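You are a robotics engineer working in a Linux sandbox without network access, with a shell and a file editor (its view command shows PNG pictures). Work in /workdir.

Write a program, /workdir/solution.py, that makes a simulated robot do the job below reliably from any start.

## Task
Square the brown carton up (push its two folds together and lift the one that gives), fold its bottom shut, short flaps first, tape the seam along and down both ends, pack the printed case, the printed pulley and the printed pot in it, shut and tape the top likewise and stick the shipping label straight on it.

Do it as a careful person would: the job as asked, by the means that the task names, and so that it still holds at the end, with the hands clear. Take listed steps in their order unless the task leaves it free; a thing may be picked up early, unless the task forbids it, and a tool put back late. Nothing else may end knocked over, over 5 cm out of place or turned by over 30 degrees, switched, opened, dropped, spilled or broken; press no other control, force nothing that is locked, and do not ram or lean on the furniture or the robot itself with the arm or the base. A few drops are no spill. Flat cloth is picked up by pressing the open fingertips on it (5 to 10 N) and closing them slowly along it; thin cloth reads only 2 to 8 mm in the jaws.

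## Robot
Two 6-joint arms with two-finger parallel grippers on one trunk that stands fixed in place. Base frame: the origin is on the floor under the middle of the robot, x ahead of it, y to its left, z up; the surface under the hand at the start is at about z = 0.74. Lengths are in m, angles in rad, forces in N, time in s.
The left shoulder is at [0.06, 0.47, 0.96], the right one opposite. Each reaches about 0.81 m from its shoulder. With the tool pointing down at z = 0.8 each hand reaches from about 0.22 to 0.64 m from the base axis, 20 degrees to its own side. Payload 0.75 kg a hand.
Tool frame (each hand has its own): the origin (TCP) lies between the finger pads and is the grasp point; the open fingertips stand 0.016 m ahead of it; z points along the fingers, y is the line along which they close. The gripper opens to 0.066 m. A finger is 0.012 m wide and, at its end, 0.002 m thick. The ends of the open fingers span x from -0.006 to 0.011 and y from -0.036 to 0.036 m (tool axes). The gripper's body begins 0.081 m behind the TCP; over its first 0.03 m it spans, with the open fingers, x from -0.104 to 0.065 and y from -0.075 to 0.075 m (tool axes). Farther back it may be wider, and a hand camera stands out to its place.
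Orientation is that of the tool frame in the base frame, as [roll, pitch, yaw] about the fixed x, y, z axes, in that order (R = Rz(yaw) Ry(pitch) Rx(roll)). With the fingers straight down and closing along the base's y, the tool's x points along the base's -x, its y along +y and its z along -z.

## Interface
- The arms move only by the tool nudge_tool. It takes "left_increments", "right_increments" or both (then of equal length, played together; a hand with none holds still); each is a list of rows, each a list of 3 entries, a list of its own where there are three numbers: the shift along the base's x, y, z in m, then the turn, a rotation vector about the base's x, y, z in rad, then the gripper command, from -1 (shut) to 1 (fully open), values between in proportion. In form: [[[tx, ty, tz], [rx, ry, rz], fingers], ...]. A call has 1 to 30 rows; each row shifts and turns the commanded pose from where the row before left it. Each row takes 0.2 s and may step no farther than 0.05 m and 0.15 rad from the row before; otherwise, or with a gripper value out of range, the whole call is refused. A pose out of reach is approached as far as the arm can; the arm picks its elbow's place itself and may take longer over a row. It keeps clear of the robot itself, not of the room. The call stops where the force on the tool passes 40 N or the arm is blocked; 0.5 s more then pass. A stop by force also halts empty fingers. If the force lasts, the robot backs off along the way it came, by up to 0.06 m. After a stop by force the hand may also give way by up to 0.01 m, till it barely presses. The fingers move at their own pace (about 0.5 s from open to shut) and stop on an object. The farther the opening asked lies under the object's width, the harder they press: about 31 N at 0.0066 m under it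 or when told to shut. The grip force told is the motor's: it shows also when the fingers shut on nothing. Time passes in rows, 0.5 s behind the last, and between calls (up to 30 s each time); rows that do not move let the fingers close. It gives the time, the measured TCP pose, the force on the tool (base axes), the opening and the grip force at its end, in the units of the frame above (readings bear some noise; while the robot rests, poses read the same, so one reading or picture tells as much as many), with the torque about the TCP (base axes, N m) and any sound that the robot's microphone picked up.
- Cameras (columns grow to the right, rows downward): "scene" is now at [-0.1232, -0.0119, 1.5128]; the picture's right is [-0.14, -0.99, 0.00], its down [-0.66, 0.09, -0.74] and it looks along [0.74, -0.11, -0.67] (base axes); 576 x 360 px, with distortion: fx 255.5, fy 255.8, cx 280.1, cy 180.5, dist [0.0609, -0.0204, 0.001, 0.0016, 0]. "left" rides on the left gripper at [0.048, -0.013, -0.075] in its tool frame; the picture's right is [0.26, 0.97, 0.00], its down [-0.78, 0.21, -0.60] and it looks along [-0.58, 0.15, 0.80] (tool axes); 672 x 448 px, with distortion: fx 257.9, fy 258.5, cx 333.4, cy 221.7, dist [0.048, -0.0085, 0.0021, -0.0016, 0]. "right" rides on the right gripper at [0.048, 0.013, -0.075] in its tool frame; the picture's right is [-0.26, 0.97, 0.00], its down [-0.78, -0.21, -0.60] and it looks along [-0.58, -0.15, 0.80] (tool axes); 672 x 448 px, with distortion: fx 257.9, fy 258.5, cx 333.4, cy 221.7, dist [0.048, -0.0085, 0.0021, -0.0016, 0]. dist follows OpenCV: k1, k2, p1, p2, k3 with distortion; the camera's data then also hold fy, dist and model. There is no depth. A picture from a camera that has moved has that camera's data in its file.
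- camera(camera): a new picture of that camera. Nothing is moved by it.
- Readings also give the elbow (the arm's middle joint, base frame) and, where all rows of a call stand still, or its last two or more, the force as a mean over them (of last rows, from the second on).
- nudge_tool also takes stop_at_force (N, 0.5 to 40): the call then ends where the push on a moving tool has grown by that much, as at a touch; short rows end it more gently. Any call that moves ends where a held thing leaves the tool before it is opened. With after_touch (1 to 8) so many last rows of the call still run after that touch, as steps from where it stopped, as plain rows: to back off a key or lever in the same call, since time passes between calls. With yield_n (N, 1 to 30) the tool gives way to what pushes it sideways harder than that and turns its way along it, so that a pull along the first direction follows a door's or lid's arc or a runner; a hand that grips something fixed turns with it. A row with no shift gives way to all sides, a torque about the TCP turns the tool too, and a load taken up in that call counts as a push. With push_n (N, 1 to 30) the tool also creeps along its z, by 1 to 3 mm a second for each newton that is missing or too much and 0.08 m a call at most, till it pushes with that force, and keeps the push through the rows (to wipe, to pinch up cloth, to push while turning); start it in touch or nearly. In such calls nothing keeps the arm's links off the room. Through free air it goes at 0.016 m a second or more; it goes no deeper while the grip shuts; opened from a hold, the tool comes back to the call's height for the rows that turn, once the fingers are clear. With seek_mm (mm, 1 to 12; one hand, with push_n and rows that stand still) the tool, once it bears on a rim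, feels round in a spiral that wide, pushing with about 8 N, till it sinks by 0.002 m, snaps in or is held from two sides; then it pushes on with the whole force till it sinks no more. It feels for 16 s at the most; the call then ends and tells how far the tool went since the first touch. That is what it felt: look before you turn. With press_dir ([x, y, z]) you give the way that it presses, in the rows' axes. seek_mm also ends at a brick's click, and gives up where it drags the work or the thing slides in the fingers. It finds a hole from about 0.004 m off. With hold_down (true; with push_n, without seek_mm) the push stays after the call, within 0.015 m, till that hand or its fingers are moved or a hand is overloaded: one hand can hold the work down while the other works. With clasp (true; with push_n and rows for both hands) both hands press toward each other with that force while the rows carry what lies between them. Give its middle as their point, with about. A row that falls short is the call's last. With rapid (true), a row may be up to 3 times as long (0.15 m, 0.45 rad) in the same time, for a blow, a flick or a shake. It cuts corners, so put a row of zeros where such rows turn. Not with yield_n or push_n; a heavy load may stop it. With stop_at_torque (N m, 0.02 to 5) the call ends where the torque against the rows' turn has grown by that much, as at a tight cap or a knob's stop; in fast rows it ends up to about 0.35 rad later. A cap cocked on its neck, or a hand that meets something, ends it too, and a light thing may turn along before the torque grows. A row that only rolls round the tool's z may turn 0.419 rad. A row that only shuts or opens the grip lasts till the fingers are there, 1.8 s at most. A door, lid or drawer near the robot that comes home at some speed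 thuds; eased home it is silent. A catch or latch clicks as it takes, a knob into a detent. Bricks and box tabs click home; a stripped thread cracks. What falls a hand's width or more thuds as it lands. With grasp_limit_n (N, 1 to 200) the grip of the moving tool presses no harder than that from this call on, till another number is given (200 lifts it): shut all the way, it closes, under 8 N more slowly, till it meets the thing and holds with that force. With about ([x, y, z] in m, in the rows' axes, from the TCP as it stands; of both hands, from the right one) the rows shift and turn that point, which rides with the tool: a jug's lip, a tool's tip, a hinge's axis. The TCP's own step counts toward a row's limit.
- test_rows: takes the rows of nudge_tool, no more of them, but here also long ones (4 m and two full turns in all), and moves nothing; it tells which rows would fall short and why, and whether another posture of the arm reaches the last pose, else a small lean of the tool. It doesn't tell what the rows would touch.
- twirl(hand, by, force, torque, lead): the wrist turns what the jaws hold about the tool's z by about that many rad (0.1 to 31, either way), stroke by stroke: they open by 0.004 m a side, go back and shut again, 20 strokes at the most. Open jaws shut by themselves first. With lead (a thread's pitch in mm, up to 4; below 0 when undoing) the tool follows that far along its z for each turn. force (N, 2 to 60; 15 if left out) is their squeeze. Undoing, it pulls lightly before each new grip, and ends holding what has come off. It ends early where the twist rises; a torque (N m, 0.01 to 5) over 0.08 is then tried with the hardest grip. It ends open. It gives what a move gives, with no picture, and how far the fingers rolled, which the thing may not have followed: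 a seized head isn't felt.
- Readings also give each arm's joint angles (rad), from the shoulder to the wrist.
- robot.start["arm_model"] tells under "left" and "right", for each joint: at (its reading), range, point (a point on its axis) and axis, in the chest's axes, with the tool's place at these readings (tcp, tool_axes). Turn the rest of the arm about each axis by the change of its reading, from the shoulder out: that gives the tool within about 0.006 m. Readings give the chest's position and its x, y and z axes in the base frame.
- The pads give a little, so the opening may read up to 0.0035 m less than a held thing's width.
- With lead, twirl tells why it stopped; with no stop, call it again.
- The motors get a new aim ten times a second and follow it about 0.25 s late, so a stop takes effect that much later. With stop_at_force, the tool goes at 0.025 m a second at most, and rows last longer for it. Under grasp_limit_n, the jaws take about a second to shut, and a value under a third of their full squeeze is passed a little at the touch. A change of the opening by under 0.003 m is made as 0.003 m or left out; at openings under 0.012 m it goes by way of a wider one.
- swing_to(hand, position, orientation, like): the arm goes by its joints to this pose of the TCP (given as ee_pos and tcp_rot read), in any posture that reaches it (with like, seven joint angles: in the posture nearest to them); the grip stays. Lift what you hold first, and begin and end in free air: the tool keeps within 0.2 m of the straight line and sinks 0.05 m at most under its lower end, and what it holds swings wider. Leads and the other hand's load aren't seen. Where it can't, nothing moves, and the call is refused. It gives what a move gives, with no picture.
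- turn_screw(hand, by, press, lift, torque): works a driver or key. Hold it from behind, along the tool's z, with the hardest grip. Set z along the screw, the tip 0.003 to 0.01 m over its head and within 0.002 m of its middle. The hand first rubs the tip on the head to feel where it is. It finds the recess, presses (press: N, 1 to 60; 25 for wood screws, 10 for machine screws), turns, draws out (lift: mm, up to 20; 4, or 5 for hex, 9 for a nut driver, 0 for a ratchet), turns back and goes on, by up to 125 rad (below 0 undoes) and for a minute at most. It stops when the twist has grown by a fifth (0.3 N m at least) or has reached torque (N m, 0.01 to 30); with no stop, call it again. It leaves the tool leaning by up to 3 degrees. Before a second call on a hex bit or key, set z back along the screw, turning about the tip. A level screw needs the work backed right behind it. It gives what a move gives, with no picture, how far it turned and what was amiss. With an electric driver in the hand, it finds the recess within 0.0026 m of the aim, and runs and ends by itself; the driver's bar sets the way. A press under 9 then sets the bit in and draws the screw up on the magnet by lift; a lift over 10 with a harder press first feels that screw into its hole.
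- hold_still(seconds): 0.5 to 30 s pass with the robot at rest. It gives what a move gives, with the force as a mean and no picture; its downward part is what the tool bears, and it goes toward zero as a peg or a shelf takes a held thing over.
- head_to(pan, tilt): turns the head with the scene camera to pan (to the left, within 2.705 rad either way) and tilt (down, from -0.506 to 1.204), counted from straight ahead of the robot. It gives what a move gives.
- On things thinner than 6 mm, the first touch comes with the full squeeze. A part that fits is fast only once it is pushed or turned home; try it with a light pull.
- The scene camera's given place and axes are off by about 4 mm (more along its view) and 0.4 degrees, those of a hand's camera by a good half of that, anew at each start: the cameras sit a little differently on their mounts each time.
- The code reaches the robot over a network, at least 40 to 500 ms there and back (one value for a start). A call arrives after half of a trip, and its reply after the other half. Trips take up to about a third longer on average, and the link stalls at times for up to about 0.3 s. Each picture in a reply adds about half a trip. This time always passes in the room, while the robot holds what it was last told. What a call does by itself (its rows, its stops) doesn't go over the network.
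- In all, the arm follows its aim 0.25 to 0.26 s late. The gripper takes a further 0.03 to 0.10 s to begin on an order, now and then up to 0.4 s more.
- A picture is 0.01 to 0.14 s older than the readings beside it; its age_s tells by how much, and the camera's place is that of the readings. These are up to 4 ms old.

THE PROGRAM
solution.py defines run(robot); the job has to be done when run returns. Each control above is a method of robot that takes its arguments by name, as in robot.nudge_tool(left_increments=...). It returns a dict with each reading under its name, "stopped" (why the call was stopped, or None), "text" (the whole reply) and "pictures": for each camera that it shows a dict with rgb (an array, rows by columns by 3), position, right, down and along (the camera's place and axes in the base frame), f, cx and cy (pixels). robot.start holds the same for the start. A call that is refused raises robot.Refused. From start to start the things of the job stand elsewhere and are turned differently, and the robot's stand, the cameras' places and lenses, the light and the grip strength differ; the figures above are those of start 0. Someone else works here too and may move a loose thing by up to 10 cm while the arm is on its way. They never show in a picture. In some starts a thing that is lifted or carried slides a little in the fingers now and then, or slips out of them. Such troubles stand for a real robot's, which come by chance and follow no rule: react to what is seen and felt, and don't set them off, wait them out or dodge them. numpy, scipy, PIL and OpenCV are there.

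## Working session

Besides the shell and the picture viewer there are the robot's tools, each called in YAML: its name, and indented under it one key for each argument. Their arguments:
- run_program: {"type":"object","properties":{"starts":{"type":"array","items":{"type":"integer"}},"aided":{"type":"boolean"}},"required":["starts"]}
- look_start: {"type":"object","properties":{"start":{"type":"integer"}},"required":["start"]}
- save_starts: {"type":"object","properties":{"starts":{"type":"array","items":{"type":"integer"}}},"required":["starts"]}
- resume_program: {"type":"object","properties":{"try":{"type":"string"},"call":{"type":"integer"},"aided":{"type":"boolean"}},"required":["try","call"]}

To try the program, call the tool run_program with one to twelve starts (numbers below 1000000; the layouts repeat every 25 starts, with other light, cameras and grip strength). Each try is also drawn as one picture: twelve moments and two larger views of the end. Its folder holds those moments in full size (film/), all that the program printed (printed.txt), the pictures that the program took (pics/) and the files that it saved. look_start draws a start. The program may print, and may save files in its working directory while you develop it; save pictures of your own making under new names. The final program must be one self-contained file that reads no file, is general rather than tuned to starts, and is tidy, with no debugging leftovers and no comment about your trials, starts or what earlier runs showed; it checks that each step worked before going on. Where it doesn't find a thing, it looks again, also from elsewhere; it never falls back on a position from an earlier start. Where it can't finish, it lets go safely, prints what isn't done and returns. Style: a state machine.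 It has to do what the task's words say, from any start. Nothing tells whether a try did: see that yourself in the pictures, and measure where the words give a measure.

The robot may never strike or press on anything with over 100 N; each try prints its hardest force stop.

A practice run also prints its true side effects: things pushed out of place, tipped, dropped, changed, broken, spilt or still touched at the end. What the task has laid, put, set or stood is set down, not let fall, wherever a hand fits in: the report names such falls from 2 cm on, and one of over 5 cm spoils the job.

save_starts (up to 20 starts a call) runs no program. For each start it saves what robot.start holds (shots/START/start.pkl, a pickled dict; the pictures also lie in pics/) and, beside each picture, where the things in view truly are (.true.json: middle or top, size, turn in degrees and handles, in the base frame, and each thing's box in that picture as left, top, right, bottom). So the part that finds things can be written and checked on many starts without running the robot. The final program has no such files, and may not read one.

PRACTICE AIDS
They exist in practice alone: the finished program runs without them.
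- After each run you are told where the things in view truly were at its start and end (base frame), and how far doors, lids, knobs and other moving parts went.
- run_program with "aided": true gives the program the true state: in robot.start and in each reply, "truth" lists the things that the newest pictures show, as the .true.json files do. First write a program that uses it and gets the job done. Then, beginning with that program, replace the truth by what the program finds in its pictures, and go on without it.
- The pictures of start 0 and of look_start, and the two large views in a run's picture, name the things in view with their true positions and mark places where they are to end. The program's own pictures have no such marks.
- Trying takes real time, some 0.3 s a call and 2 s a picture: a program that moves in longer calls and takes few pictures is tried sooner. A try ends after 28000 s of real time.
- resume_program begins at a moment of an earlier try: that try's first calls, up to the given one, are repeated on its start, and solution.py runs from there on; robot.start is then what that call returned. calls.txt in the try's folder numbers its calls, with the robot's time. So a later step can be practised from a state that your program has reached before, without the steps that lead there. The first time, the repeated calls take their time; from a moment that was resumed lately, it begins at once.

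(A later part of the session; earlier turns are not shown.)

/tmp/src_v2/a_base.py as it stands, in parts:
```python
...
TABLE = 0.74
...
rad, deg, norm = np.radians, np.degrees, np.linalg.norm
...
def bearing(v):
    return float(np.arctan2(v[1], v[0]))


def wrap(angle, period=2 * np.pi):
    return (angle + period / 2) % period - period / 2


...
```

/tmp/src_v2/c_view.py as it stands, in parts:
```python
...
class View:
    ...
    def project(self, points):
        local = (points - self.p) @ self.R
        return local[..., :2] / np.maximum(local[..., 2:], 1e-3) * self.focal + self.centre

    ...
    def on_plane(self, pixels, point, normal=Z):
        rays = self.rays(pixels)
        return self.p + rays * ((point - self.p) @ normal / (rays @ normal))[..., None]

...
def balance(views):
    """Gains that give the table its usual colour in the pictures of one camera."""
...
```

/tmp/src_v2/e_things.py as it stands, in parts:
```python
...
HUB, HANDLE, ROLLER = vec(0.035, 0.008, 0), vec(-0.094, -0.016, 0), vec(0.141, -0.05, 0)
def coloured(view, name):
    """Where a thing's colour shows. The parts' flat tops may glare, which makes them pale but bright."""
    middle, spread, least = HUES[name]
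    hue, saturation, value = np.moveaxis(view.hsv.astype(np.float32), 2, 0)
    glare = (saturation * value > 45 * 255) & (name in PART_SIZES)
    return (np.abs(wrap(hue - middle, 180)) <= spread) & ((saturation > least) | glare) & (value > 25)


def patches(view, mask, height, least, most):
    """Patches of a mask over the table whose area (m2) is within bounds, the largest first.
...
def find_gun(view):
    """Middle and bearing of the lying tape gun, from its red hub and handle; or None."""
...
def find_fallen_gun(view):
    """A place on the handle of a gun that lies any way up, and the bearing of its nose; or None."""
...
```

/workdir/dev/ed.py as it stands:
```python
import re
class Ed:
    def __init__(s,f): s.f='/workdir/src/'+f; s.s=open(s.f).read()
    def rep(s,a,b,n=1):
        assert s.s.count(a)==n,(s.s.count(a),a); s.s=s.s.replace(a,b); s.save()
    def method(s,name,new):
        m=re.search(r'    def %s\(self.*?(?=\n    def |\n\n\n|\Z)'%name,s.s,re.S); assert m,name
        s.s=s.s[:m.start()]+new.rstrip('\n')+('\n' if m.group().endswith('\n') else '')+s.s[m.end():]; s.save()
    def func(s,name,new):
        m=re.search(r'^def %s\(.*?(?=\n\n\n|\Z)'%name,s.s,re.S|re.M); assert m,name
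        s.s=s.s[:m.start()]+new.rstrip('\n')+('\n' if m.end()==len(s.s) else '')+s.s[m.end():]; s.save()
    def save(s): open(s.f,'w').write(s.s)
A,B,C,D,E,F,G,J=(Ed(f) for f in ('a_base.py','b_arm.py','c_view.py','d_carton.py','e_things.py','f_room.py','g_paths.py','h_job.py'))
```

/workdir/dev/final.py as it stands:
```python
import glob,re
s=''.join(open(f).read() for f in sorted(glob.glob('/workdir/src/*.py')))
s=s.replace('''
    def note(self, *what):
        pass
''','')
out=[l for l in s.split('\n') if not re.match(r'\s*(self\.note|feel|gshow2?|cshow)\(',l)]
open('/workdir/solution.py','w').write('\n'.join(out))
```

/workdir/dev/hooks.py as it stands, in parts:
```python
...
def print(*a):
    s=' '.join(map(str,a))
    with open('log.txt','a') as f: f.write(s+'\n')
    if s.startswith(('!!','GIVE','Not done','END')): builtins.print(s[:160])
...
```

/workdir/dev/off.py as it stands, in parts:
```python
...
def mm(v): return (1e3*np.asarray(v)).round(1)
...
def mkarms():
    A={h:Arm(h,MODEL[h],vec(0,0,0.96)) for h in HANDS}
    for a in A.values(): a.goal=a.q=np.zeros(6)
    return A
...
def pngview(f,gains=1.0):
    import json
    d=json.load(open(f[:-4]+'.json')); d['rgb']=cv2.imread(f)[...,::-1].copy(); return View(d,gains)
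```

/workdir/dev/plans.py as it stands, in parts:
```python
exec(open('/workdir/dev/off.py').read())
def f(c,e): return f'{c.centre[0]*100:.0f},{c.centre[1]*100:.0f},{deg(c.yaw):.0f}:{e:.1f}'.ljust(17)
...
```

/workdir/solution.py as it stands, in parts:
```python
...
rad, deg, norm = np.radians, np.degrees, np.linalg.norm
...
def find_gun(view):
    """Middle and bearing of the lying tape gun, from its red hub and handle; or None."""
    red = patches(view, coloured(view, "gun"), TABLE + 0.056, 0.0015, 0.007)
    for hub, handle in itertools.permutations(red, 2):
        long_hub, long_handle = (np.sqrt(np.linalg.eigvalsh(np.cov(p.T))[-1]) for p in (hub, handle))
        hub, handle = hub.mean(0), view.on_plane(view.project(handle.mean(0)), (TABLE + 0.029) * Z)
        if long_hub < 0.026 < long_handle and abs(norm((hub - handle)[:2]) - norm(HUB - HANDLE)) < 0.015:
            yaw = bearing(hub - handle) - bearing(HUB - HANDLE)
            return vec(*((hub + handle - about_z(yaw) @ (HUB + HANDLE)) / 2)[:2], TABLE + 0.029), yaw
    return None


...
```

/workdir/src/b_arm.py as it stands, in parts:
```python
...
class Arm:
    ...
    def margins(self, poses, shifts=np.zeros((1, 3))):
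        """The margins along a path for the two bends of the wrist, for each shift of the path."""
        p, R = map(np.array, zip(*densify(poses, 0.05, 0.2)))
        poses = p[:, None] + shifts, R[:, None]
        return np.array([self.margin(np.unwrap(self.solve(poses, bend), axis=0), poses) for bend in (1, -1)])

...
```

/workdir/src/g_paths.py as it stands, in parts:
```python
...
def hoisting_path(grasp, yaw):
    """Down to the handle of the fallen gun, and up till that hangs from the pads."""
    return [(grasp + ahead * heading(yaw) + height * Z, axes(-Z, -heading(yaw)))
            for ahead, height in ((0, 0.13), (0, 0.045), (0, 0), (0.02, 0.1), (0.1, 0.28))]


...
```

View /tmp/s.png

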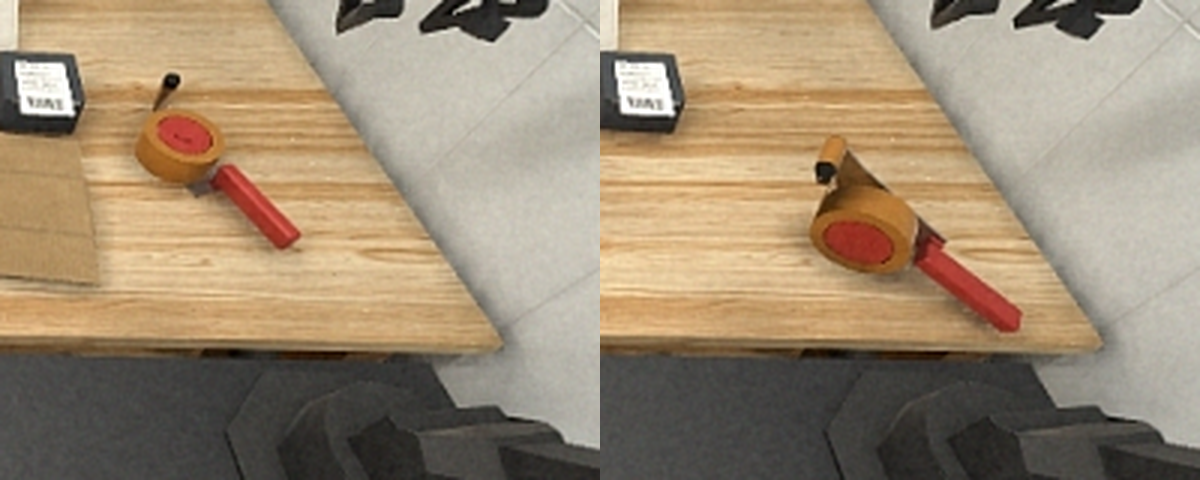

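```bash
cd /workdir; cat > /tmp/t7.py <<'E'
exec(open('/workdir/dev/off.py').read())
def m(view):
    red = patches(view, coloured(view, "gun"), TABLE + 0.056, 0.0015, 0.007); o=[]
    for hub, handle in itertools.permutations(red, 2):
        e=np.sqrt(np.linalg.eigvalsh(np.cov(hub.T))); lh=np.sqrt(np.linalg.eigvalsh(np.cov(handle.T))[-1])
        h, a = hub.mean(0), view.on_plane(view.project(handle.mean(0)), (TABLE + 0.029) * Z)
        if e[-1]<0.026<lh: o.append([e[-1],e[-2],lh,norm((h-a)[:2])-norm(HUB-HANDLE)])
    return o
R=[]
for run in sorted(glob.glob('runs/14[67]_*')+glob.glob('runs/15[34]_*')):
    S=sorted(glob.glob(run+'/pics/*_scene.png')); g=balance([pngview(S[0])])
    for f in (S[0],S[-1]):
        o=m(pngview(f,g))
        if '257' in run or not o: print(f,mm(o))
        else: R+=o
print(mm(np.min(R,0)),mm(np.median(R,0)),mm(np.max(R,0)))
v=pngview(sorted(glob.glob('runs/154_start257/pics/*_scene.png'))[-1],balance([pngview(sorted(glob.glob('runs/154_start257/pics/*_scene.png'))[0])]))
print(find_gun(v),find_fallen_gun(v)); a=mkarms()['right']; print(a.margins(hoisting_path(*find_fallen_gun(v))))
E
OMP_NUM_THREADS=1 python3 /tmp/t7.py
```

```text
runs/154_start257/pics/000_scene.png [[17.7 17.3 36.6 -6. ]]
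runs/154_start257/pics/567_scene.png [[19.  14.9 35.3 -3.5]]
[ 17.1  13.8  36.4 -11. ] [17.8 17.4 38.1 -7.2] [19.1 18.1 40.  -3.2]
(array([ 0.33, -0.54,  0.77]), 1.0504484519890112) (array([ 0.3 , -0.63,  0.77]), 0.430362435162455)
[[ 0.39]
 [-0.09]]
```

```bash
cd /workdir; cat > /tmp/t7.py <<'E'
exec(open('/workdir/dev/off.py').read())
def m(view):
    red = patches(view, coloured(view, "gun"), TABLE + 0.056, 0.0015, 0.007); g=find_gun(view)
    if not g: return None
    hd=max(red,key=lambda p:np.linalg.eigvalsh(np.cov(p.T))[-1])
    return round(deg(wrap(bearing(np.linalg.eigh(np.cov(hd.T))[1][:,-1])-g[1],np.pi)))
R=[]
for run in sorted(glob.glob('runs/14[67]_*')+glob.glob('runs/15[34]_*')):
    S=sorted(glob.glob(run+'/pics/*_scene.png')); g=balance([pngview(S[0])])
    R.append((run[-3:],[m(pngview(f,g)) for f in (S[1],S[len(S)//2],S[-1])]))
print(R)
E
OMP_NUM_THREADS=1 python3 /tmp/t7.py
```

```text
[('203', [-3, -2, -2]), ('205', [-3, -3, -3]), ('210', [-3, -3, -3]), ('214', [-4, -4, -3]), ('215', [-3, -3, -3]), ('218', [-3, -3, -3]), ('219', [-3, -3, -3]), ('224', [-3, -3, -3]), ('200', [-3, -4, -3]), ('201', [-3, -3, -3]), ('202', [-3, -3, -3]), ('204', [-3, -3, -3]), ('206', [-2, -3, -2]), ('207', [-2, -3, -4]), ('208', [-4, -3, -3]), ('209', [-3, -3, -3]), ('211', [-3, -2, -3]), ('212', [-3, -3, -3]), ('213', [-3, -4, -4]), ('216', [-3, -4, -3]), ('217', [-3, -3, -3]), ('220', [-3, -3, -3]), ('221', [-3, -4, -3]), ('222', [-3, -3, -3]), ('223', [-2, -3, -3]), ('225', [-4, -4, -3]), ('230', [-3, -3, -2]), ('231', [-4, -4, -3]), ('235', [-3, -2, -2]), ('240', [-4, -4, -3]), ('243', [-3, -3, -3]), ('244', [-3, -3, -3]), ('250', [-3, -3, -3]), ('251', [-3, -2, -3]), ('252', [-3, -3, -3]), ('253', [-3, -3, -3]), ('254', [-3, -3, -3]), ('255', [-3, -3, -3]), ('256',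 [-3, -3, -3]), ('257', [-3, -35, -36]), ('258', [-2, -3, -3]), ('259', [-4, -3, -3]), ('260', [-2, -2, -3]), ('261', [-3, -3, -3])]
```

```bash
cd /workdir; cat > /tmp/e.py <<'E'
exec(open('/workdir/dev/ed.py').read())
E.rep('''        long_hub, long_handle = (np.sqrt(np.linalg.eigvalsh(np.cov(p.T))[-1]) for p in (hub, handle))
''','''        long_hub, long_handle = (np.sqrt(np.linalg.eigvalsh(np.cov(p.T))[-1]) for p in (hub, handle))
        line = np.linalg.eigh(np.cov(handle.T))[1][:, -1]
''')
E.rep('''        if long_hub < 0.026 < long_handle and abs(norm((hub - handle)[:2]) - norm(HUB - HANDLE)) < 0.015:
            yaw = bearing(hub - handle) - bearing(HUB - HANDLE)
''','''        yaw = bearing(hub - handle) - bearing(HUB - HANDLE)
        if (long_hub < 0.026 < long_handle and abs(norm((hub - handle)[:2]) - norm(HUB - HANDLE)) < 0.015
                and abs(wrap(bearing(line) - yaw, np.pi)) < rad(15)):
''')
E
python3 /tmp/e.py; cat > /tmp/t7.py <<'E'
exec(open('/workdir/dev/off.py').read())
for run in sorted(glob.glob('runs/154_*')):
    S=sorted(glob.glob(run+'/pics/*_scene.png')); g=balance([pngview(S[0])])
    print(run[-3:],[find_gun(pngview(f,g)) is not None for f in (S[1],S[-1])],end=' ')
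E
OMP_NUM_THREADS=1 python3 /tmp/t7.py; python3 dev/final.py; cp solution.py dev/final_v4.py; diff dev/final_v3.py dev/final_v4.py; awk 'length>120' solution.py | head; python3 -c "import ast;ast.parse(open('solution.py').read())"
```

```text
250 [True, True] 251 [True, True] 252 [True, True] 253 [True, True] 254 [True, True] 255 [True, True] 256 [True, True] 257 [True, False] 258 [True, True] 259 [True, True] 260 [True, True] 261 [True, True] 792a793
>         line = np.linalg.eigh(np.cov(handle.T))[1][:, -1]
794,795c795,797
<         if long_hub < 0.026 < long_handle and abs(norm((hub - handle)[:2]) - norm(HUB - HANDLE)) < 0.015:
<             yaw = bearing(hub - handle) - bearing(HUB - HANDLE)
---
>         yaw = bearing(hub - handle) - bearing(HUB - HANDLE)
>         if (long_hub < 0.026 < long_handle and abs(norm((hub - handle)[:2]) - norm(HUB - HANDLE)) < 0.015
>                 and abs(wrap(bearing(line) - yaw, np.pi)) < rad(15)):
1244c1246
< SLOTS = {"case": (0, 0.033), "pulley": (-0.034, -0.035), "pot": (0.021, -0.035)}
---
> SLOTS = {"case": (0, 0.033), "pulley": (-0.028, -0.035), "pot": (0.028, -0.035)}
2018c2020
<             if not found or norm(found[0] - was) > (0.015 if attempt else 0.04):
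---
>             if not found or norm(found[0] - was) > (0.022 if attempt else 0.04):
2020c2022,2027
<             if attempt and norm(found[0] - was) < 0.005:
---
>             # the first look, from higher up, shows too little of the case to tell its bearing
>             askew = wrap(found[1] - bearing(way[0]), np.pi) if name == "case" and attempt else 0.0
>             if abs(askew) > rad(20):
>                 body.move(left=path[0])
>                 return "pick_part"
>             if attempt and norm(found[0] - was) < 0.005 and abs(askew) < rad(7):
2022,2027c2029
<             if name == "case":
<                 askew = wrap(found[1] - bearing(way[0]), np.pi)
<                 if abs(askew) > rad(15):
<                     body.move(left=path[0])
<                     return "pick_part"
<                 way = heading(bearing(way[0]) + askew), way[1]
---
>             way = heading(bearing(way[0]) + askew), way[1]
```

run_program:
  starts: [262,263,264,265,266,267,268,269,270,271,280,286]
  aided: false

```text
start 262: the program ran to its end; ended at 931 s after 545 calls; force stops 0; side effects: none; picture: runs/155_start262/film.png
truly, at the start (base frame, m): brown carton middle [0.47, -0.093, 0.742], turned -115.0 degrees; printed case middle [0.419, 0.242, 0.763], turned -52.0 degrees; brown carton inside top [0.43, -0.074, 0.818], turned -115.0 degrees; printed pulley middle [0.5, 0.291, 0.764], turned -58.0 degrees; printed pot middle [0.581, 0.341, 0.769], turned -58.0 degrees; shipping label middle [0.598, -0.322, 0.815], turned -92.0 degrees; parts board middle [0.5, 0.291, 0.744], turned -58.0 degrees; brown carton back bottom flap middle [0.325, -0.19, 0.751], turned to 0.0 degrees (shut 90.0, open 0.0); brown carton back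 wall middle [0.406, -0.229, 0.751], turned to 178.0 degrees (shut 90.0, open 0.0); brown carton left bottom flap middle [0.409, -0.025, 0.748], turned to 0.0 degrees (shut 90.0, open 0.0); brown carton front bottom flap middle [0.39, -0.055, 0.742], turned to 0.0 degrees (shut 90.0, open 0.0); brown carton left wall middle [0.485, -0.061, 0.748], turned to 2.0 degrees (shut 90.0, open 0.0); brown carton back top flap middle [0.486, -0.267, 0.751], turned to 0.0 degrees (shut 90.0, open 0.0); brown carton front top flap middle [0.55, -0.131, 0.742], turned to 0.0 degrees (shut 90.0, open 0.0); brown carton left top flap middle [0.562, -0.098, 0.748], turned to 0.0 degrees (shut 90.0, open 0.0)
truly, at the end (base frame, m): brown carton middle [0.395, -0.179, 0.792], turned 161.0 degrees; shipping label middle [0.399, -0.125, 0.845], turned -106.0 degrees; red tape gun middle [0.436, -0.515, 0.769], turned -1.0 degrees
truly, parts that move: brown carton back bottom flap turns from 90 (shut) to 0 (open) degrees: 0 at the start, -7 to 90.4 on the way, 90.1 at the end; brown carton back wall turns from 90 (shut) to 0 (open) degrees: 178 at the start, 45 to 178 on the way, 92.4 at the end; brown carton left bottom flap turns from 90 (shut) to 0 (open) degrees: 0 at the start, 0 to 172 on the way, 89.8 at the end; brown carton front bottom flap turns from 90 (shut) to 0 (open) degrees: 0 at the start, -1.8 to 90.6 on the way, 90.1 at the end; brown carton left wall turns from 90 (shut) to 0 (open) degrees: 2 at the start, 2 to 135 on the way, 87.6 at the end; brown carton back top flap turns from 90 (shut) to 0 (open) degrees: 0 at the start, -1 to 90.5 on the way, 90.3 at the end; brown carton front top flap turns from 90 (shut) to 0 (open) degrees: 0 at the start, -2.1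 to 90.4 on the way, 90.4 at the end; brown carton left top flap turns from 90 (shut) to 0 (open) degrees: 0 at the start, 0 to 172 on the way, 94.3 at the end

start 263: the program ran to its end; ended at 804 s after 507 calls; force stops 0; side effects: none; picture: runs/155_start263/film.png
truly, at the start (base frame, m): brown carton middle [0.439, -0.042, 0.742], turned -91.0 degrees; printed case middle [0.345, 0.264, 0.763], turned -98.0 degrees; brown carton inside top [0.394, -0.041, 0.818], turned -91.0 degrees; printed pulley middle [0.437, 0.24, 0.764], turned -104.0 degrees; printed pot middle [0.529, 0.216, 0.769], turned -105.0 degrees; shipping label middle [0.614, -0.248, 0.815], turned -102.0 degrees; parts board middle [0.437, 0.24, 0.744], turned -105.0 degrees; brown carton front bottom flap middle [0.35, -0.04, 0.742], turned to 0.0 degrees (shut 90.0, open 0.0); brown carton left bottom flap middle [0.355, -0.005, 0.748], turned to 0.0 degrees (shut 90.0, open 0.0); brown carton back bottom flap middle [0.347, -0.19, 0.751], turned to 0.0 degrees (shut 90.0, open 0.0); brown carton left wall middle [0.44, -0.007, 0.748], turned to 2.0 degrees (shut 90.0, open 0.0); brown carton back wall middle [0.436, -0.191, 0.751], turned to 178.0 degrees (shut 90.0, open 0.0); brown carton left top flap middle [0.525, -0.008, 0.748], turned to 0.0 degrees (shut 90.0, open 0.0); brown carton front top flap middle [0.528, -0.044, 0.742], turned to 0.0 degrees (shut 90.0, open 0.0); brown carton back top flap middle [0.524, -0.193, 0.751], turned to 0.0 degrees (shut 90.0, open 0.0)
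truly, at the end (base frame, m): brown carton middle [0.38, -0.156, 0.792], turned 151.0 degrees; shipping label middle [0.392, -0.109, 0.845], turned -119.0 degrees; red tape gun middle [0.43, -0.464, 0.769], turned -12.0 degrees
truly, parts that move: brown carton front bottom flap turns from 90 (shut) to 0 (open) degrees: 0 at the start, -1.5 to 90.5 on the way, 90.1 at the end; brown carton left bottom flap turns from 90 (shut) to 0 (open) degrees: 0 at the start, 0 to 172 on the way, 89.8 at the end; brown carton back bottom flap turns from 90 (shut) to 0 (open) degrees: 0 at the start, -6.8 to 90.4 on the way, 90.1 at the end; brown carton left wall turns from 90 (shut) to 0 (open) degrees: 2 at the start, 2 to 135 on the way, 87.4 at the end; brown carton back wall turns from 90 (shut) to 0 (open) degrees: 178 at the start, 45 to 178 on the way, 92.6 at the end; brown carton left top flap turns from 90 (shut) to 0 (open) degrees: 0 at the start, 0 to 172 on the way, 92.6 at the end; brown carton front top flap turns from 90 (shut) to 0 (open) degrees: 0 at the start, -1.3 to 90.4 on the way, 90.3 at the end; brown carton back top flap turns from 90 (shut) to 0 (open) degrees: 0 at the start, -0.7 to 90.4 on the way, 90.2 at the end

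start 264: the program ran to its end; ended at 832 s after 514 calls; force stops 0; side effects: none; picture: runs/155_start264/film.png
truly, at the start (base frame, m): brown carton middle [0.499, 0.014, 0.742], turned -101.0 degrees; printed case middle [0.545, 0.397, 0.763], turned 150.0 degrees; brown carton inside top [0.455, 0.022, 0.818], turned -101.0 degrees; printed pulley middle [0.489, 0.32, 0.764], turned 144.0 degrees; printed pot middle [0.433, 0.243, 0.769], turned 144.0 degrees; shipping label middle [0.654, -0.265, 0.815], turned -90.0 degrees; brown carton back bottom flap middle [0.383, -0.116, 0.751], turned to 0.0 degrees (shut 90.0, open 0.0); parts board middle [0.489, 0.32, 0.744], turned 144.0 degrees; brown carton back wall middle [0.47, -0.134, 0.751], turned to 178.0 degrees (shut 90.0, open 0.0); brown carton front bottom flap middle [0.412, 0.031, 0.742], turned to 0.0 degrees (shut 90.0, open 0.0); brown carton left bottom flap middle [0.422, 0.064, 0.748], turned to 0.0 degrees (shut 90.0, open 0.0); brown carton left wall middle [0.506, 0.048, 0.748], turned to 2.0 degrees (shut 90.0, open 0.0); brown carton back top flap middle [0.557, -0.151, 0.751], turned to 0.0 degrees (shut 90.0, open 0.0); brown carton front top flap middle [0.586, -0.003, 0.742], turned to 0.0 degrees (shut 90.0, open 0.0); brown carton left top flap middle [0.589, 0.032, 0.748], turned to 0.0 degrees (shut 90.0, open 0.0); red tape gun middle [0.495, -0.424, 0.769], turned 0.0 degrees
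truly, at the end (base frame, m): brown carton middle [0.371, -0.144, 0.792], turned 148.0 degrees; shipping label middle [0.385, -0.095, 0.845], turned -124.0 degrees; red tape gun middle [0.502, -0.432, 0.769], turned -7.0 degrees
truly, parts that move: brown carton back bottom flap turns from 90 (shut) to 0 (open) degrees: 0 at the start, -1.9 to 90.6 on the way, 90.1 at the end; brown carton back wall turns from 90 (shut) to 0 (open) degrees: 178 at the start, 45 to 178 on the way, 91.3 at the end; brown carton front bottom flap turns from 90 (shut) to 0 (open) degrees: 0 at the start, -1.5 to 90.8 on the way, 90 at the end; brown carton left bottom flap turns from 90 (shut) to 0 (open) degrees: 0 at the start, 0 to 172 on the way, 89.9 at the end; brown carton left wall turns from 90 (shut) to 0 (open) degrees: 2 at the start, 2 to 135 on the way, 88.7 at the end; brown carton back top flap turns from 90 (shut) to 0 (open) degrees: 0 at the start, -1.2 to 90.8 on the way, 90.5 at the end; brown carton front top flap turns from 90 (shut) to 0 (open) degrees: 0 at the start, -2.7 to 90.6 on the way, 90.5 at the end; brown carton left top flap turns from 90 (shut) to 0 (open) degrees: 0 at the start, 0 to 172 on the way, 95.4 at the end

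start 265: the program ran to its end; ended at 1085 s after 579 calls; force stops 0; side effects: none; picture: runs/155_start265/film.png
truly, at the start (base frame, m): brown carton middle [0.497, -0.026, 0.742], turned -89.0 degrees; printed case middle [0.69, 0.215, 0.763], turned 67.0 degrees; brown carton inside top [0.453, -0.026, 0.818], turned -89.0 degrees; printed pulley middle [0.607, 0.261, 0.764], turned 61.0 degrees; printed pot middle [0.524, 0.307, 0.769], turned 61.0 degrees; shipping label middle [0.704, -0.215, 0.815], turned -90.0 degrees; brown carton left bottom flap middle [0.412, 0.009, 0.748], turned to 0.0 degrees (shut 90.0, open 0.0); brown carton back bottom flap middle [0.41, -0.176, 0.751], turned to 0.0 degrees (shut 90.0, open 0.0); brown carton front bottom flap middle [0.408, -0.026, 0.742], turned to 0.0 degrees (shut 90.0, open 0.0); brown carton left wall middle [0.497, 0.01, 0.748], turned to 2.0 degrees (shut 90.0, open 0.0); brown carton back wall middle [0.499, -0.175, 0.751], turned to 178.0 degrees (shut 90.0, open 0.0); parts board middle [0.607, 0.261, 0.744], turned 61.0 degrees; brown carton left top flap middle [0.582, 0.01, 0.748], turned to 0.0 degrees (shut 90.0, open 0.0); brown carton front top flap middle [0.586, -0.025, 0.742], turned to 0.0 degrees (shut 90.0, open 0.0); brown carton back top flap middle [0.588, -0.174, 0.751], turned to 0.0 degrees (shut 90.0, open 0.0); red tape gun middle [0.545, -0.375, 0.769], turned 0.0 degrees
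truly, at the end (base frame, m): brown carton middle [0.406, -0.094, 0.792], turned 145.0 degrees; shipping label middle [0.427, -0.049, 0.844], turned -126.0 degrees
truly, parts that move: brown carton left bottom flap turns from 90 (shut) to 0 (open) degrees: 0 at the start, 0 to 172 on the way, 89.7 at the end; brown carton back bottom flap turns from 90 (shut) to 0 (open) degrees: 0 at the start, -6.5 to 91.3 on the way, 90.3 at the end; brown carton front bottom flap turns from 90 (shut) to 0 (open) degrees: 0 at the start, -4.7 to 91.4 on the way, 90.3 at the end; brown carton left wall turns from 90 (shut) to 0 (open) degrees: 2 at the start, 2 to 135 on the way, 89.7 at the end; brown carton back wall turns from 90 (shut) to 0 (open) degrees: 178 at the start, 45 to 178 on the way, 90.3 at the end; brown carton left top flap turns from 90 (shut) to 0 (open) degrees: 0 at the start, 0 to 172 on the way, 100.3 at the end; brown carton front top flap turns from 90 (shut) to 0 (open) degrees: 0 at the start, -1.7 to 91.1 on the way, 90.9 at the end; brown carton back top flap turns from 90 (shut) to 0 (open) degrees: 0 at the start, -1.2 to 91.1 on the way, 90.7 at the end
draw_part: the left arm cannot reach there

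start 266: the program ran to its end; ended at 1170 s after 593 calls; force stops 0; side effects: none; picture: runs/155_start266/film.png
truly, at the start (base frame, m): brown carton middle [0.377, -0.08, 0.742], turned -107.0 degrees; printed case middle [0.445, 0.197, 0.763], turned 55.0 degrees; brown carton inside top [0.334, -0.066, 0.818], turned -107.0 degrees; printed pulley middle [0.373, 0.259, 0.764], turned 49.0 degrees; printed pot middle [0.302, 0.321, 0.769], turned 49.0 degrees; shipping label middle [0.559, -0.331, 0.815], turned -90.0 degrees; brown carton back wall middle [0.332, -0.223, 0.751], turned to 178.0 degrees (shut 90.0, open 0.0); brown carton back bottom flap middle [0.247, -0.196, 0.751], turned to 0.0 degrees (shut 90.0, open 0.0); brown carton front bottom flap middle [0.292, -0.053, 0.742], turned to 0.0 degrees (shut 90.0, open 0.0); brown carton back top flap middle [0.417, -0.249, 0.751], turned to 0.0 degrees (shut 90.0, open 0.0); brown carton left wall middle [0.387, -0.046, 0.748], turned to 2.0 degrees (shut 90.0, open 0.0); brown carton left bottom flap middle [0.306, -0.021, 0.748], turned to 0.0 degrees (shut 90.0, open 0.0); brown carton front top flap middle [0.462, -0.106, 0.742], turned to 0.0 degrees (shut 90.0, open 0.0); brown carton left top flap middle [0.468, -0.072, 0.748], turned to 0.0 degrees (shut 90.0, open 0.0); parts board middle [0.373, 0.259, 0.744], turned 49.0 degrees; label feeder middle [0.585, -0.331, 0.777], turned -90.0 degrees
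truly, at the end (base frame, m): brown carton middle [0.401, -0.142, 0.792], turned 149.0 degrees; shipping label middle [0.411, -0.086, 0.845], turned -119.0 degrees; red tape gun middle [0.446, -0.52, 0.769], turned 14.0 degrees
truly, parts that move: brown carton back wall turns from 90 (shut) to 0 (open) degrees: 178 at the start, 45 to 178 on the way, 92.5 at the end; brown carton back bottom flap turns from 90 (shut) to 0 (open) degrees: 0 at the start, -7.5 to 90.6 on the way, 90.1 at the end; brown carton front bottom flap turns from 90 (shut) to 0 (open) degrees: 0 at the start, -1.8 to 90.6 on the way, 90.1 at the end; brown carton back top flap turns from 90 (shut) to 0 (open) degrees: 0 at the start, -1.2 to 90.4 on the way, 90.2 at the end; brown carton left wall turns from 90 (shut) to 0 (open) degrees: 2 at the start, 2 to 135 on the way, 87.5 at the end; brown carton left bottom flap turns from 90 (shut) to 0 (open) degrees: 0 at the start, -0.4 to 172 on the way, 89.8 at the end; brown carton front top flap turns from 90 (shut) to 0 (open) degrees: 0 at the start, -1 to 90.4 on the way, 90.4 at the end; brown carton left top flap turns from 90 (shut) to 0 (open) degrees: 0 at the start, 0 to 172 on the way, 92.1 at the end
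take_gun: an arm was stopped: stopped in row 4 (right hand): the held thing left the tool; the commanded pose is now the measured one
take_gun: an arm was stopped: stopped in row 4 (right hand): the held thing left the tool; the commanded pose is now the measured one

start 267: the program ran to its end; ended at 1146 s after 561 calls; force stops 0; side effects: none; picture: runs/155_start267/film.png
truly, at the start (base frame, m): brown carton middle [0.487, 0.028, 0.742], turned -90.0 degrees; printed case middle [0.452, 0.44, 0.763], turned -142.0 degrees; brown carton inside top [0.442, 0.028, 0.818], turned -90.0 degrees; printed pulley middle [0.503, 0.36, 0.764], turned -148.0 degrees; printed pot middle [0.554, 0.28, 0.769], turned -148.0 degrees; shipping label middle [0.658, -0.211, 0.815], turned -103.0 degrees; parts board middle [0.503, 0.36, 0.744], turned -148.0 degrees; brown carton back bottom flap middle [0.398, -0.122, 0.751], turned to 0.0 degrees (shut 90.0, open 0.0); brown carton front bottom flap middle [0.398, 0.028, 0.742], turned to 0.0 degrees (shut 90.0, open 0.0); brown carton left bottom flap middle [0.402, 0.063, 0.748], turned to 0.0 degrees (shut 90.0, open 0.0); brown carton back wall middle [0.487, -0.122, 0.751], turned to 178.0 degrees (shut 90.0, open 0.0); brown carton left wall middle [0.487, 0.063, 0.748], turned to 2.0 degrees (shut 90.0, open 0.0); brown carton back top flap middle [0.576, -0.122, 0.751], turned to 0.0 degrees (shut 90.0, open 0.0); brown carton left top flap middle [0.572, 0.063, 0.748], turned to 0.0 degrees (shut 90.0, open 0.0); brown carton front top flap middle [0.576, 0.028, 0.742], turned to 0.0 degrees (shut 90.0, open 0.0)
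truly, at the end (base frame, m): brown carton middle [0.415, -0.059, 0.792], turned 152.0 degrees; shipping label middle [0.423, -0.012, 0.845], turned -118.0 degrees
truly, parts that move: brown carton back bottom flap turns from 90 (shut) to 0 (open) degrees: 0 at the start, -6.4 to 90.7 on the way, 90.1 at the end; brown carton front bottom flap turns from 90 (shut) to 0 (open) degrees: 0 at the start, -2.7 to 90.8 on the way, 90.1 at the end; brown carton left bottom flap turns from 90 (shut) to 0 (open) degrees: 0 at the start, 0 to 172 on the way, 89.8 at the end; brown carton back wall turns from 90 (shut) to 0 (open) degrees: 178 at the start, 45 to 178 on the way, 92.2 at the end; brown carton left wall turns from 90 (shut) to 0 (open) degrees: 2 at the start, 2 to 135 on the way, 87.8 at the end; brown carton back top flap turns from 90 (shut) to 0 (open) degrees: 0 at the start, -0.1 to 90.5 on the way, 90.3 at the end; brown carton left top flap turns from 90 (shut) to 0 (open) degrees: 0 at the start, 0 to 172 on the way, 93.9 at the end; brown carton front top flap turns from 90 (shut) to 0 (open) degrees: 0 at the start, -1.3 to 90.4 on the way, 90.4 at the end
take_gun: an arm was stopped: stopped in row 5 (right hand): the held thing left the tool; the commanded pose is now the measured one

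start 268: the program ran to its end; ended at 932 s after 556 calls; force stops 0; side effects: none; picture: runs/155_start268/film.png
truly, at the start (base frame, m): brown carton middle [0.473, 0.034, 0.742], turned -98.0 degrees; printed case middle [0.451, 0.347, 0.763], turned -51.0 degrees; brown carton inside top [0.429, 0.041, 0.818], turned -98.0 degrees; printed pulley middle [0.53, 0.398, 0.764], turned -57.0 degrees; printed pot middle [0.61, 0.45, 0.769], turned -57.0 degrees; shipping label middle [0.616, -0.19, 0.815], turned -104.0 degrees; brown carton back bottom flap middle [0.363, -0.101, 0.751], turned to 0.0 degrees (shut 90.0, open 0.0); brown carton front bottom flap middle [0.385, 0.047, 0.742], turned to 0.0 degrees (shut 90.0, open 0.0); brown carton left bottom flap middle [0.394, 0.081, 0.748], turned to 0.0 degrees (shut 90.0, open 0.0); brown carton back wall middle [0.451, -0.114, 0.751], turned to 178.0 degrees (shut 90.0, open 0.0); brown carton left wall middle [0.478, 0.069, 0.748], turned to 2.0 degrees (shut 90.0, open 0.0); brown carton back top flap middle [0.539, -0.127, 0.751], turned to 0.0 degrees (shut 90.0, open 0.0); brown carton front top flap middle [0.561, 0.022, 0.742], turned to 0.0 degrees (shut 90.0, open 0.0); brown carton left top flap middle [0.562, 0.057, 0.748], turned to 0.0 degrees (shut 90.0, open 0.0); parts board middle [0.53, 0.398, 0.744], turned -57.0 degrees; label feeder middle [0.641, -0.196, 0.777], turned -104.0 degrees
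truly, at the end (base frame, m): brown carton middle [0.403, -0.085, 0.792], turned 159.0 degrees; shipping label middle [0.398, -0.035, 0.845], turned -113.0 degrees; red tape gun middle [0.475, -0.378, 0.769], turned -11.0 degrees
truly, parts that move: brown carton back bottom flap turns from 90 (shut) to 0 (open) degrees: 0 at the start, -7.8 to 90.5 on the way, 90.1 at the end; brown carton front bottom flap turns from 90 (shut) to 0 (open) degrees: 0 at the start, -2.4 to 90.5 on the way, 90 at the end; brown carton left bottom flap turns from 90 (shut) to 0 (open) degrees: 0 at the start, 0 to 172 on the way, 89.8 at the end; brown carton back wall turns from 90 (shut) to 0 (open) degrees: 178 at the start, 45 to 178 on the way, 92.4 at the end; brown carton left wall turns from 90 (shut) to 0 (open) degrees: 2 at the start, 2 to 135 on the way, 87.6 at the end; brown carton back top flap turns from 90 (shut) to 0 (open) degrees: 0 at the start, -0.1 to 90.5 on the way, 90.2 at the end; brown carton front top flap turns from 90 (shut) to 0 (open) degrees: 0 at the start, -0.8 to 90.4 on the way, 90.3 at the end; brown carton left top flap turns from 90 (shut) to 0 (open) degrees: 0 at the start, 0 to 172 on the way, 94.4 at the end

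start 269: the program ran to its end; ended at 941 s after 568 calls; force stops 0; side effects: none; picture: runs/155_start269/film.png
truly, at the start (base frame, m): brown carton middle [0.418, 0.105, 0.742], turned -94.0 degrees; printed case middle [0.49, 0.423, 0.763], turned -115.0 degrees; brown carton inside top [0.374, 0.108, 0.818], turned -94.0 degrees; printed pulley middle [0.571, 0.374, 0.764], turned -121.0 degrees; printed pot middle [0.652, 0.325, 0.769], turned -121.0 degrees; shipping label middle [0.667, -0.184, 0.815], turned -108.0 degrees; brown carton back bottom flap middle [0.32, -0.039, 0.751], turned to 0.0 degrees (shut 90.0, open 0.0); brown carton back wall middle [0.409, -0.045, 0.751], turned to 178.0 degrees (shut 90.0, open 0.0); brown carton front bottom flap middle [0.329, 0.11, 0.742], turned to 0.0 degrees (shut 90.0, open 0.0); brown carton left bottom flap middle [0.335, 0.145, 0.748], turned to 0.0 degrees (shut 90.0, open 0.0); brown carton left wall middle [0.42, 0.14, 0.748], turned to 2.0 degrees (shut 90.0, open 0.0); brown carton back top flap middle [0.498, -0.05, 0.751], turned to 0.0 degrees (shut 90.0, open 0.0); brown carton front top flap middle [0.507, 0.099, 0.742], turned to 0.0 degrees (shut 90.0, open 0.0); brown carton left top flap middle [0.505, 0.135, 0.748], turned to 0.0 degrees (shut 90.0, open 0.0); red tape gun middle [0.441, -0.271, 0.769], turned 3.0 degrees; parts board middle [0.571, 0.374, 0.744], turned -121.0 degrees
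truly, at the end (base frame, m): brown carton middle [0.37, -0.051, 0.792], turned 152.0 degrees; shipping label middle [0.379, -0.003, 0.845], turned -120.0 degrees
truly, parts that move: brown carton back bottom flap turns from 90 (shut) to 0 (open) degrees: 0 at the start, -7.3 to 90.6 on the way, 90.1 at the end; brown carton back wall turns from 90 (shut) to 0 (open) degrees: 178 at the start, 45 to 178 on the way, 91.6 at the end; brown carton front bottom flap turns from 90 (shut) to 0 (open) degrees: 0 at the start, -2 to 90.9 on the way, 90 at the end; brown carton left bottom flap turns from 90 (shut) to 0 (open) degrees: 0 at the start, 0 to 172 on the way, 89.9 at the end; brown carton left wall turns from 90 (shut) to 0 (open) degrees: 2 at the start, 2 to 135 on the way, 88.4 at the end; brown carton back top flap turns from 90 (shut) to 0 (open) degrees: 0 at the start, -0.5 to 90.7 on the way, 90.4 at the end; brown carton front top flap turns from 90 (shut) to 0 (open) degrees: 0 at the start, -0.9 to 90.4 on the way, 90.4 at the end; brown carton left top flap turns from 90 (shut) to 0 (open) degrees: 0 at the start, 0 to 172 on the way, 93.4 at the end
survey: the flat carton is not to be seen
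survey: the flat carton is not to be seen

start 270: the program ran to its end; ended at 775 s after 497 calls; force stops 0; side effects: none; picture: runs/155_start270/film.png
truly, at the start (base frame, m): brown carton middle [0.434, -0.011, 0.742], turned -108.0 degrees; printed case middle [0.376, 0.247, 0.763], turned -36.0 degrees; brown carton inside top [0.392, 0.003, 0.818], turned -108.0 degrees; printed pulley middle [0.439, 0.318, 0.764], turned -42.0 degrees; printed pot middle [0.502, 0.389, 0.769], turned -42.0 degrees; shipping label middle [0.613, -0.272, 0.815], turned -68.0 degrees; brown carton back bottom flap middle [0.304, -0.126, 0.751], turned to 0.0 degrees (shut 90.0, open 0.0); brown carton front bottom flap middle [0.35, 0.017, 0.742], turned to 0.0 degrees (shut 90.0, open 0.0); brown carton back wall middle [0.388, -0.153, 0.751], turned to 178.0 degrees (shut 90.0, open 0.0); brown carton left bottom flap middle [0.364, 0.049, 0.748], turned to 0.0 degrees (shut 90.0, open 0.0); brown carton left wall middle [0.445, 0.023, 0.748], turned to 2.0 degrees (shut 90.0, open 0.0); parts board middle [0.439, 0.318, 0.744], turned -42.0 degrees; brown carton back top flap middle [0.473, -0.181, 0.751], turned to 0.0 degrees (shut 90.0, open 0.0); brown carton front top flap middle [0.519, -0.038, 0.742], turned to 0.0 degrees (shut 90.0, open 0.0); brown carton left top flap middle [0.526, -0.003, 0.748], turned to 0.0 degrees (shut 90.0, open 0.0); label feeder middle [0.637, -0.263, 0.777], turned -68.0 degrees
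truly, at the end (base frame, m): brown carton middle [0.39, -0.144, 0.792], turned 150.0 degrees; shipping label middle [0.405, -0.089, 0.845], turned -120.0 degrees; red tape gun middle [0.446, -0.44, 0.769], turned 11.0 degrees
truly, parts that move: brown carton back bottom flap turns from 90 (shut) to 0 (open) degrees: 0 at the start, -7.5 to 90.4 on the way, 90.1 at the end; brown carton front bottom flap turns from 90 (shut) to 0 (open) degrees: 0 at the start, -2.7 to 90.4 on the way, 90.1 at the end; brown carton back wall turns from 90 (shut) to 0 (open) degrees: 178 at the start, 45 to 178 on the way, 92.6 at the end; brown carton left bottom flap turns from 90 (shut) to 0 (open) degrees: 0 at the start, 0 to 172 on the way, 89.8 at the end; brown carton left wall turns from 90 (shut) to 0 (open) degrees: 2 at the start, 2 to 135 on the way, 87.4 at the end; brown carton back top flap turns from 90 (shut) to 0 (open) degrees: 0 at the start, 0 to 90.4 on the way, 90.3 at the end; brown carton front top flap turns from 90 (shut) to 0 (open) degrees: 0 at the start, -1.7 to 90.4 on the way, 90.4 at the end; brown carton left top flap turns from 90 (shut) to 0 (open) degrees: 0 at the start, 0 to 172 on the way, 94.1 at the end

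start 271: the program ran to its end; ended at 854 s after 531 calls; force stops 0; side effects: none; picture: runs/155_start271/film.png
truly, at the start (base frame, m): brown carton middle [0.435, -0.026, 0.742], turned -93.0 degrees; printed case middle [0.563, 0.261, 0.763], turned 80.0 degrees; brown carton inside top [0.39, -0.024, 0.818], turned -93.0 degrees; printed pulley middle [0.472, 0.288, 0.764], turned 74.0 degrees; printed pot middle [0.381, 0.314, 0.769], turned 74.0 degrees; shipping label middle [0.612, -0.232, 0.815], turned -101.0 degrees; brown carton back bottom flap middle [0.337, -0.171, 0.751], turned to 0.0 degrees (shut 90.0, open 0.0); parts board middle [0.472, 0.288, 0.744], turned 74.0 degrees; brown carton front bottom flap middle [0.346, -0.021, 0.742], turned to 0.0 degrees (shut 90.0, open 0.0); brown carton back wall middle [0.426, -0.176, 0.751], turned to 178.0 degrees (shut 90.0, open 0.0); brown carton left bottom flap middle [0.352, 0.014, 0.748], turned to 0.0 degrees (shut 90.0, open 0.0); brown carton left wall middle [0.437, 0.009, 0.748], turned to 2.0 degrees (shut 90.0, open 0.0); brown carton back top flap middle [0.515, -0.181, 0.751], turned to 0.0 degrees (shut 90.0, open 0.0); brown carton front top flap middle [0.524, -0.032, 0.742], turned to 0.0 degrees (shut 90.0, open 0.0); brown carton left top flap middle [0.522, 0.004, 0.748], turned to 0.0 degrees (shut 90.0, open 0.0); label feeder middle [0.638, -0.237, 0.777], turned -101.0 degrees
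truly, at the end (base frame, m): brown carton middle [0.33, -0.116, 0.792], turned 147.0 degrees; shipping label middle [0.329, -0.063, 0.845], turned -123.0 degrees; red tape gun middle [0.441, -0.45, 0.769], turned -13.0 degrees
truly, parts that move: brown carton back bottom flap turns from 90 (shut) to 0 (open) degrees: 0 at the start, -7.6 to 90.4 on the way, 90.1 at the end; brown carton front bottom flap turns from 90 (shut) to 0 (open) degrees: 0 at the start, -2.7 to 90.4 on the way, 90 at the end; brown carton back wall turns from 90 (shut) to 0 (open) degrees: 178 at the start, 45 to 178 on the way, 92.5 at the end; brown carton left bottom flap turns from 90 (shut) to 0 (open) degrees: 0 at the start, 0 to 172 on the way, 89.8 at the end; brown carton left wall turns from 90 (shut) to 0 (open) degrees: 2 at the start, 2 to 135 on the way, 87.5 at the end; brown carton back top flap turns from 90 (shut) to 0 (open) degrees: 0 at the start, -0.8 to 90.5 on the way, 90.3 at the end; brown carton front top flap turns from 90 (shut) to 0 (open) degrees: 0 at the start, 0 to 90.4 on the way, 90.4 at the end; brown carton left top flap turns from 90 (shut) to 0 (open) degrees: 0 at the start, 0 to 172 on the way, 94.2 at the end
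pick_part: the case is not under the hand

start 280: the program ran to its end; ended at 1447 s after 952 calls; force stops 0; side effects: none; picture: runs/155_start280/film.png
truly, at the start (base frame, m): brown carton middle [0.377, 0.071, 0.742], turned -113.0 degrees; printed case middle [0.564, 0.456, 0.763], turned 137.0 degrees; brown carton inside top [0.335, 0.088, 0.818], turned -113.0 degrees; printed pulley middle [0.493, 0.394, 0.764], turned 131.0 degrees; printed pot middle [0.422, 0.331, 0.769], turned 131.0 degrees; shipping label middle [0.565, -0.132, 0.815], turned -97.0 degrees; brown carton back wall middle [0.318, -0.067, 0.751], turned to 178.0 degrees (shut 90.0, open 0.0); brown carton back top flap middle [0.4, -0.102, 0.751], turned to 0.0 degrees (shut 90.0, open 0.0); brown carton back bottom flap middle [0.237, -0.033, 0.751], turned to 0.0 degrees (shut 90.0, open 0.0); brown carton left wall middle [0.39, 0.103, 0.748], turned to 2.0 degrees (shut 90.0, open 0.0); brown carton front top flap middle [0.458, 0.036, 0.742], turned to 0.0 degrees (shut 90.0, open 0.0); brown carton left top flap middle [0.469, 0.07, 0.748], turned to 0.0 degrees (shut 90.0, open 0.0); brown carton front bottom flap middle [0.295, 0.105, 0.742], turned to 0.0 degrees (shut 90.0, open 0.0); brown carton left bottom flap middle [0.312, 0.136, 0.748], turned to 0.0 degrees (shut 90.0, open 0.0); parts board middle [0.493, 0.394, 0.744], turned 131.0 degrees; label feeder middle [0.591, -0.136, 0.777], turned -97.0 degrees
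truly, at the end (base frame, m): brown carton middle [0.321, 0.002, 0.792], turned 148.0 degrees; shipping label middle [0.323, 0.05, 0.845], turned -123.0 degrees; red tape gun middle [0.454, -0.321, 0.769], turned 27.0 degrees
truly, parts that move: brown carton back wall turns from 90 (shut) to 0 (open) degrees: 178 at the start, 45 to 178 on the way, 92.5 at the end; brown carton back top flap turns from 90 (shut) to 0 (open) degrees: 0 at the start, -0.3 to 90.4 on the way, 90.2 at the end; brown carton back bottom flap turns from 90 (shut) to 0 (open) degrees: 0 at the start, -7.4 to 90.6 on the way, 90.1 at the end; brown carton left wall turns from 90 (shut) to 0 (open) degrees: 2 at the start, 2 to 135 on the way, 87.5 at the end; brown carton front top flap turns from 90 (shut) to 0 (open) degrees: 0 at the start, -1.9 to 90.4 on the way, 90.4 at the end; brown carton left top flap turns from 90 (shut) to 0 (open) degrees: 0 at the start, 0 to 172 on the way, 92.4 at the end; brown carton front bottom flap turns from 90 (shut) to 0 (open) degrees: 0 at the start, -2.4 to 90.8 on the way, 90.2 at the end; brown carton left bottom flap turns from 90 (shut) to 0 (open) degrees: 0 at the start, 0 to 172 on the way, 89.9 at the end
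put_gun: an arm was stopped: stopped in row 5 (right hand): the held thing left the tool; the commanded pose is now the measured one
pick_part: an arm was stopped: stopped in row 5 (left hand): the held thing left the tool; the commanded pose is now the measured one

start 286: the program ran to its end; ended at 940 s after 570 calls; force stops 0; side effects: none; picture: runs/155_start286/film.png
truly, at the start (base frame, m): brown carton middle [0.369, -0.047, 0.742], turned -83.0 degrees; printed case middle [0.399, 0.246, 0.763], turned -71.0 degrees; brown carton inside top [0.325, -0.052, 0.818], turned -83.0 degrees; printed pulley middle [0.491, 0.268, 0.764], turned -77.0 degrees; printed pot middle [0.583, 0.29, 0.769], turned -77.0 degrees; shipping label middle [0.557, -0.312, 0.815], turned -107.0 degrees; parts board middle [0.491, 0.268, 0.744], turned -77.0 degrees; brown carton back bottom flap middle [0.301, -0.207, 0.751], turned to 0.0 degrees (shut 90.0, open 0.0); brown carton back wall middle [0.389, -0.195, 0.751], turned to 178.0 degrees (shut 90.0, open 0.0); brown carton front bottom flap middle [0.281, -0.058, 0.742], turned to 0.0 degrees (shut 90.0, open 0.0); brown carton left bottom flap middle [0.281, -0.023, 0.748], turned to 0.0 degrees (shut 90.0, open 0.0); brown carton left wall middle [0.365, -0.012, 0.748], turned to 2.0 degrees (shut 90.0, open 0.0); brown carton back top flap middle [0.477, -0.184, 0.751], turned to 0.0 degrees (shut 90.0, open 0.0); brown carton front top flap middle [0.458, -0.035, 0.742], turned to 0.0 degrees (shut 90.0, open 0.0); brown carton left top flap middle [0.449, -0.001, 0.748], turned to 0.0 degrees (shut 90.0, open 0.0); label feeder middle [0.582, -0.319, 0.777], turned -107.0 degrees
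truly, at the end (base frame, m): brown carton middle [0.341, -0.123, 0.792], turned 152.0 degrees; shipping label middle [0.342, -0.073, 0.845], turned -119.0 degrees; red tape gun middle [0.445, -0.515, 0.769], turned 3.0 degrees
truly, parts that move: brown carton back bottom flap turns from 90 (shut) to 0 (open) degrees: 0 at the start, -7.1 to 90.4 on the way, 90.1 at the end; brown carton back wall turns from 90 (shut) to 0 (open) degrees: 178 at the start, 45 to 178 on the way, 92.6 at the end; brown carton front bottom flap turns from 90 (shut) to 0 (open) degrees: 0 at the start, -2.3 to 90.5 on the way, 90.1 at the end; brown carton left bottom flap turns from 90 (shut) to 0 (open) degrees: 0 at the start, 0 to 172 on the way, 89.8 at the end; brown carton left wall turns from 90 (shut) to 0 (open) degrees: 2 at the start, 2 to 135 on the way, 87.4 at the end; brown carton back top flap turns from 90 (shut) to 0 (open) degrees: 0 at the start, -1.1 to 90.5 on the way, 90.2 at the end; brown carton front top flap turns from 90 (shut) to 0 (open) degrees: 0 at the start, -0.9 to 90.5 on the way, 90.4 at the end; brown carton left top flap turns from 90 (shut) to 0 (open) degrees: 0 at the start, 0 to 172 on the way, 94.8 at the end
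pick_part: the pot is not under the hand
```

```bash
cd /workdir; python3 dev/verify.py /tmp/v1.png runs/155_start{262,263,264,265,266,267}; python3 dev/verify.py /tmp/v2.png runs/155_start{268,269,270,271,280,286}
```

```text
runs/155_start262 checks [265, 522] parts [320, 342, 364]
runs/155_start263 checks [249, 503] parts [308, 328, 349]
runs/155_start264 checks [249, 510] parts [316, 336, 357]
runs/155_start265 checks [256, 565] parts [366, 389, 410]
runs/155_start266 checks [330, 592] parts [394, 415, 442]
runs/155_start267 checks [264, 555] parts [309, 332, 354]
runs/155_start268 checks [259, 519] parts [308, 334, 360]
runs/155_start269 checks [312, 558] parts [355, 381, 402]
runs/155_start270 checks [246, 494] parts [293, 314, 336]
runs/155_start271 checks [246, 502] parts [309, 329, 352]
runs/155_start280 checks [256, 390, 522, 673, 932] parts [738, 762, 782]
runs/155_start286 checks [267, 544] parts [320, 349, 386]
```

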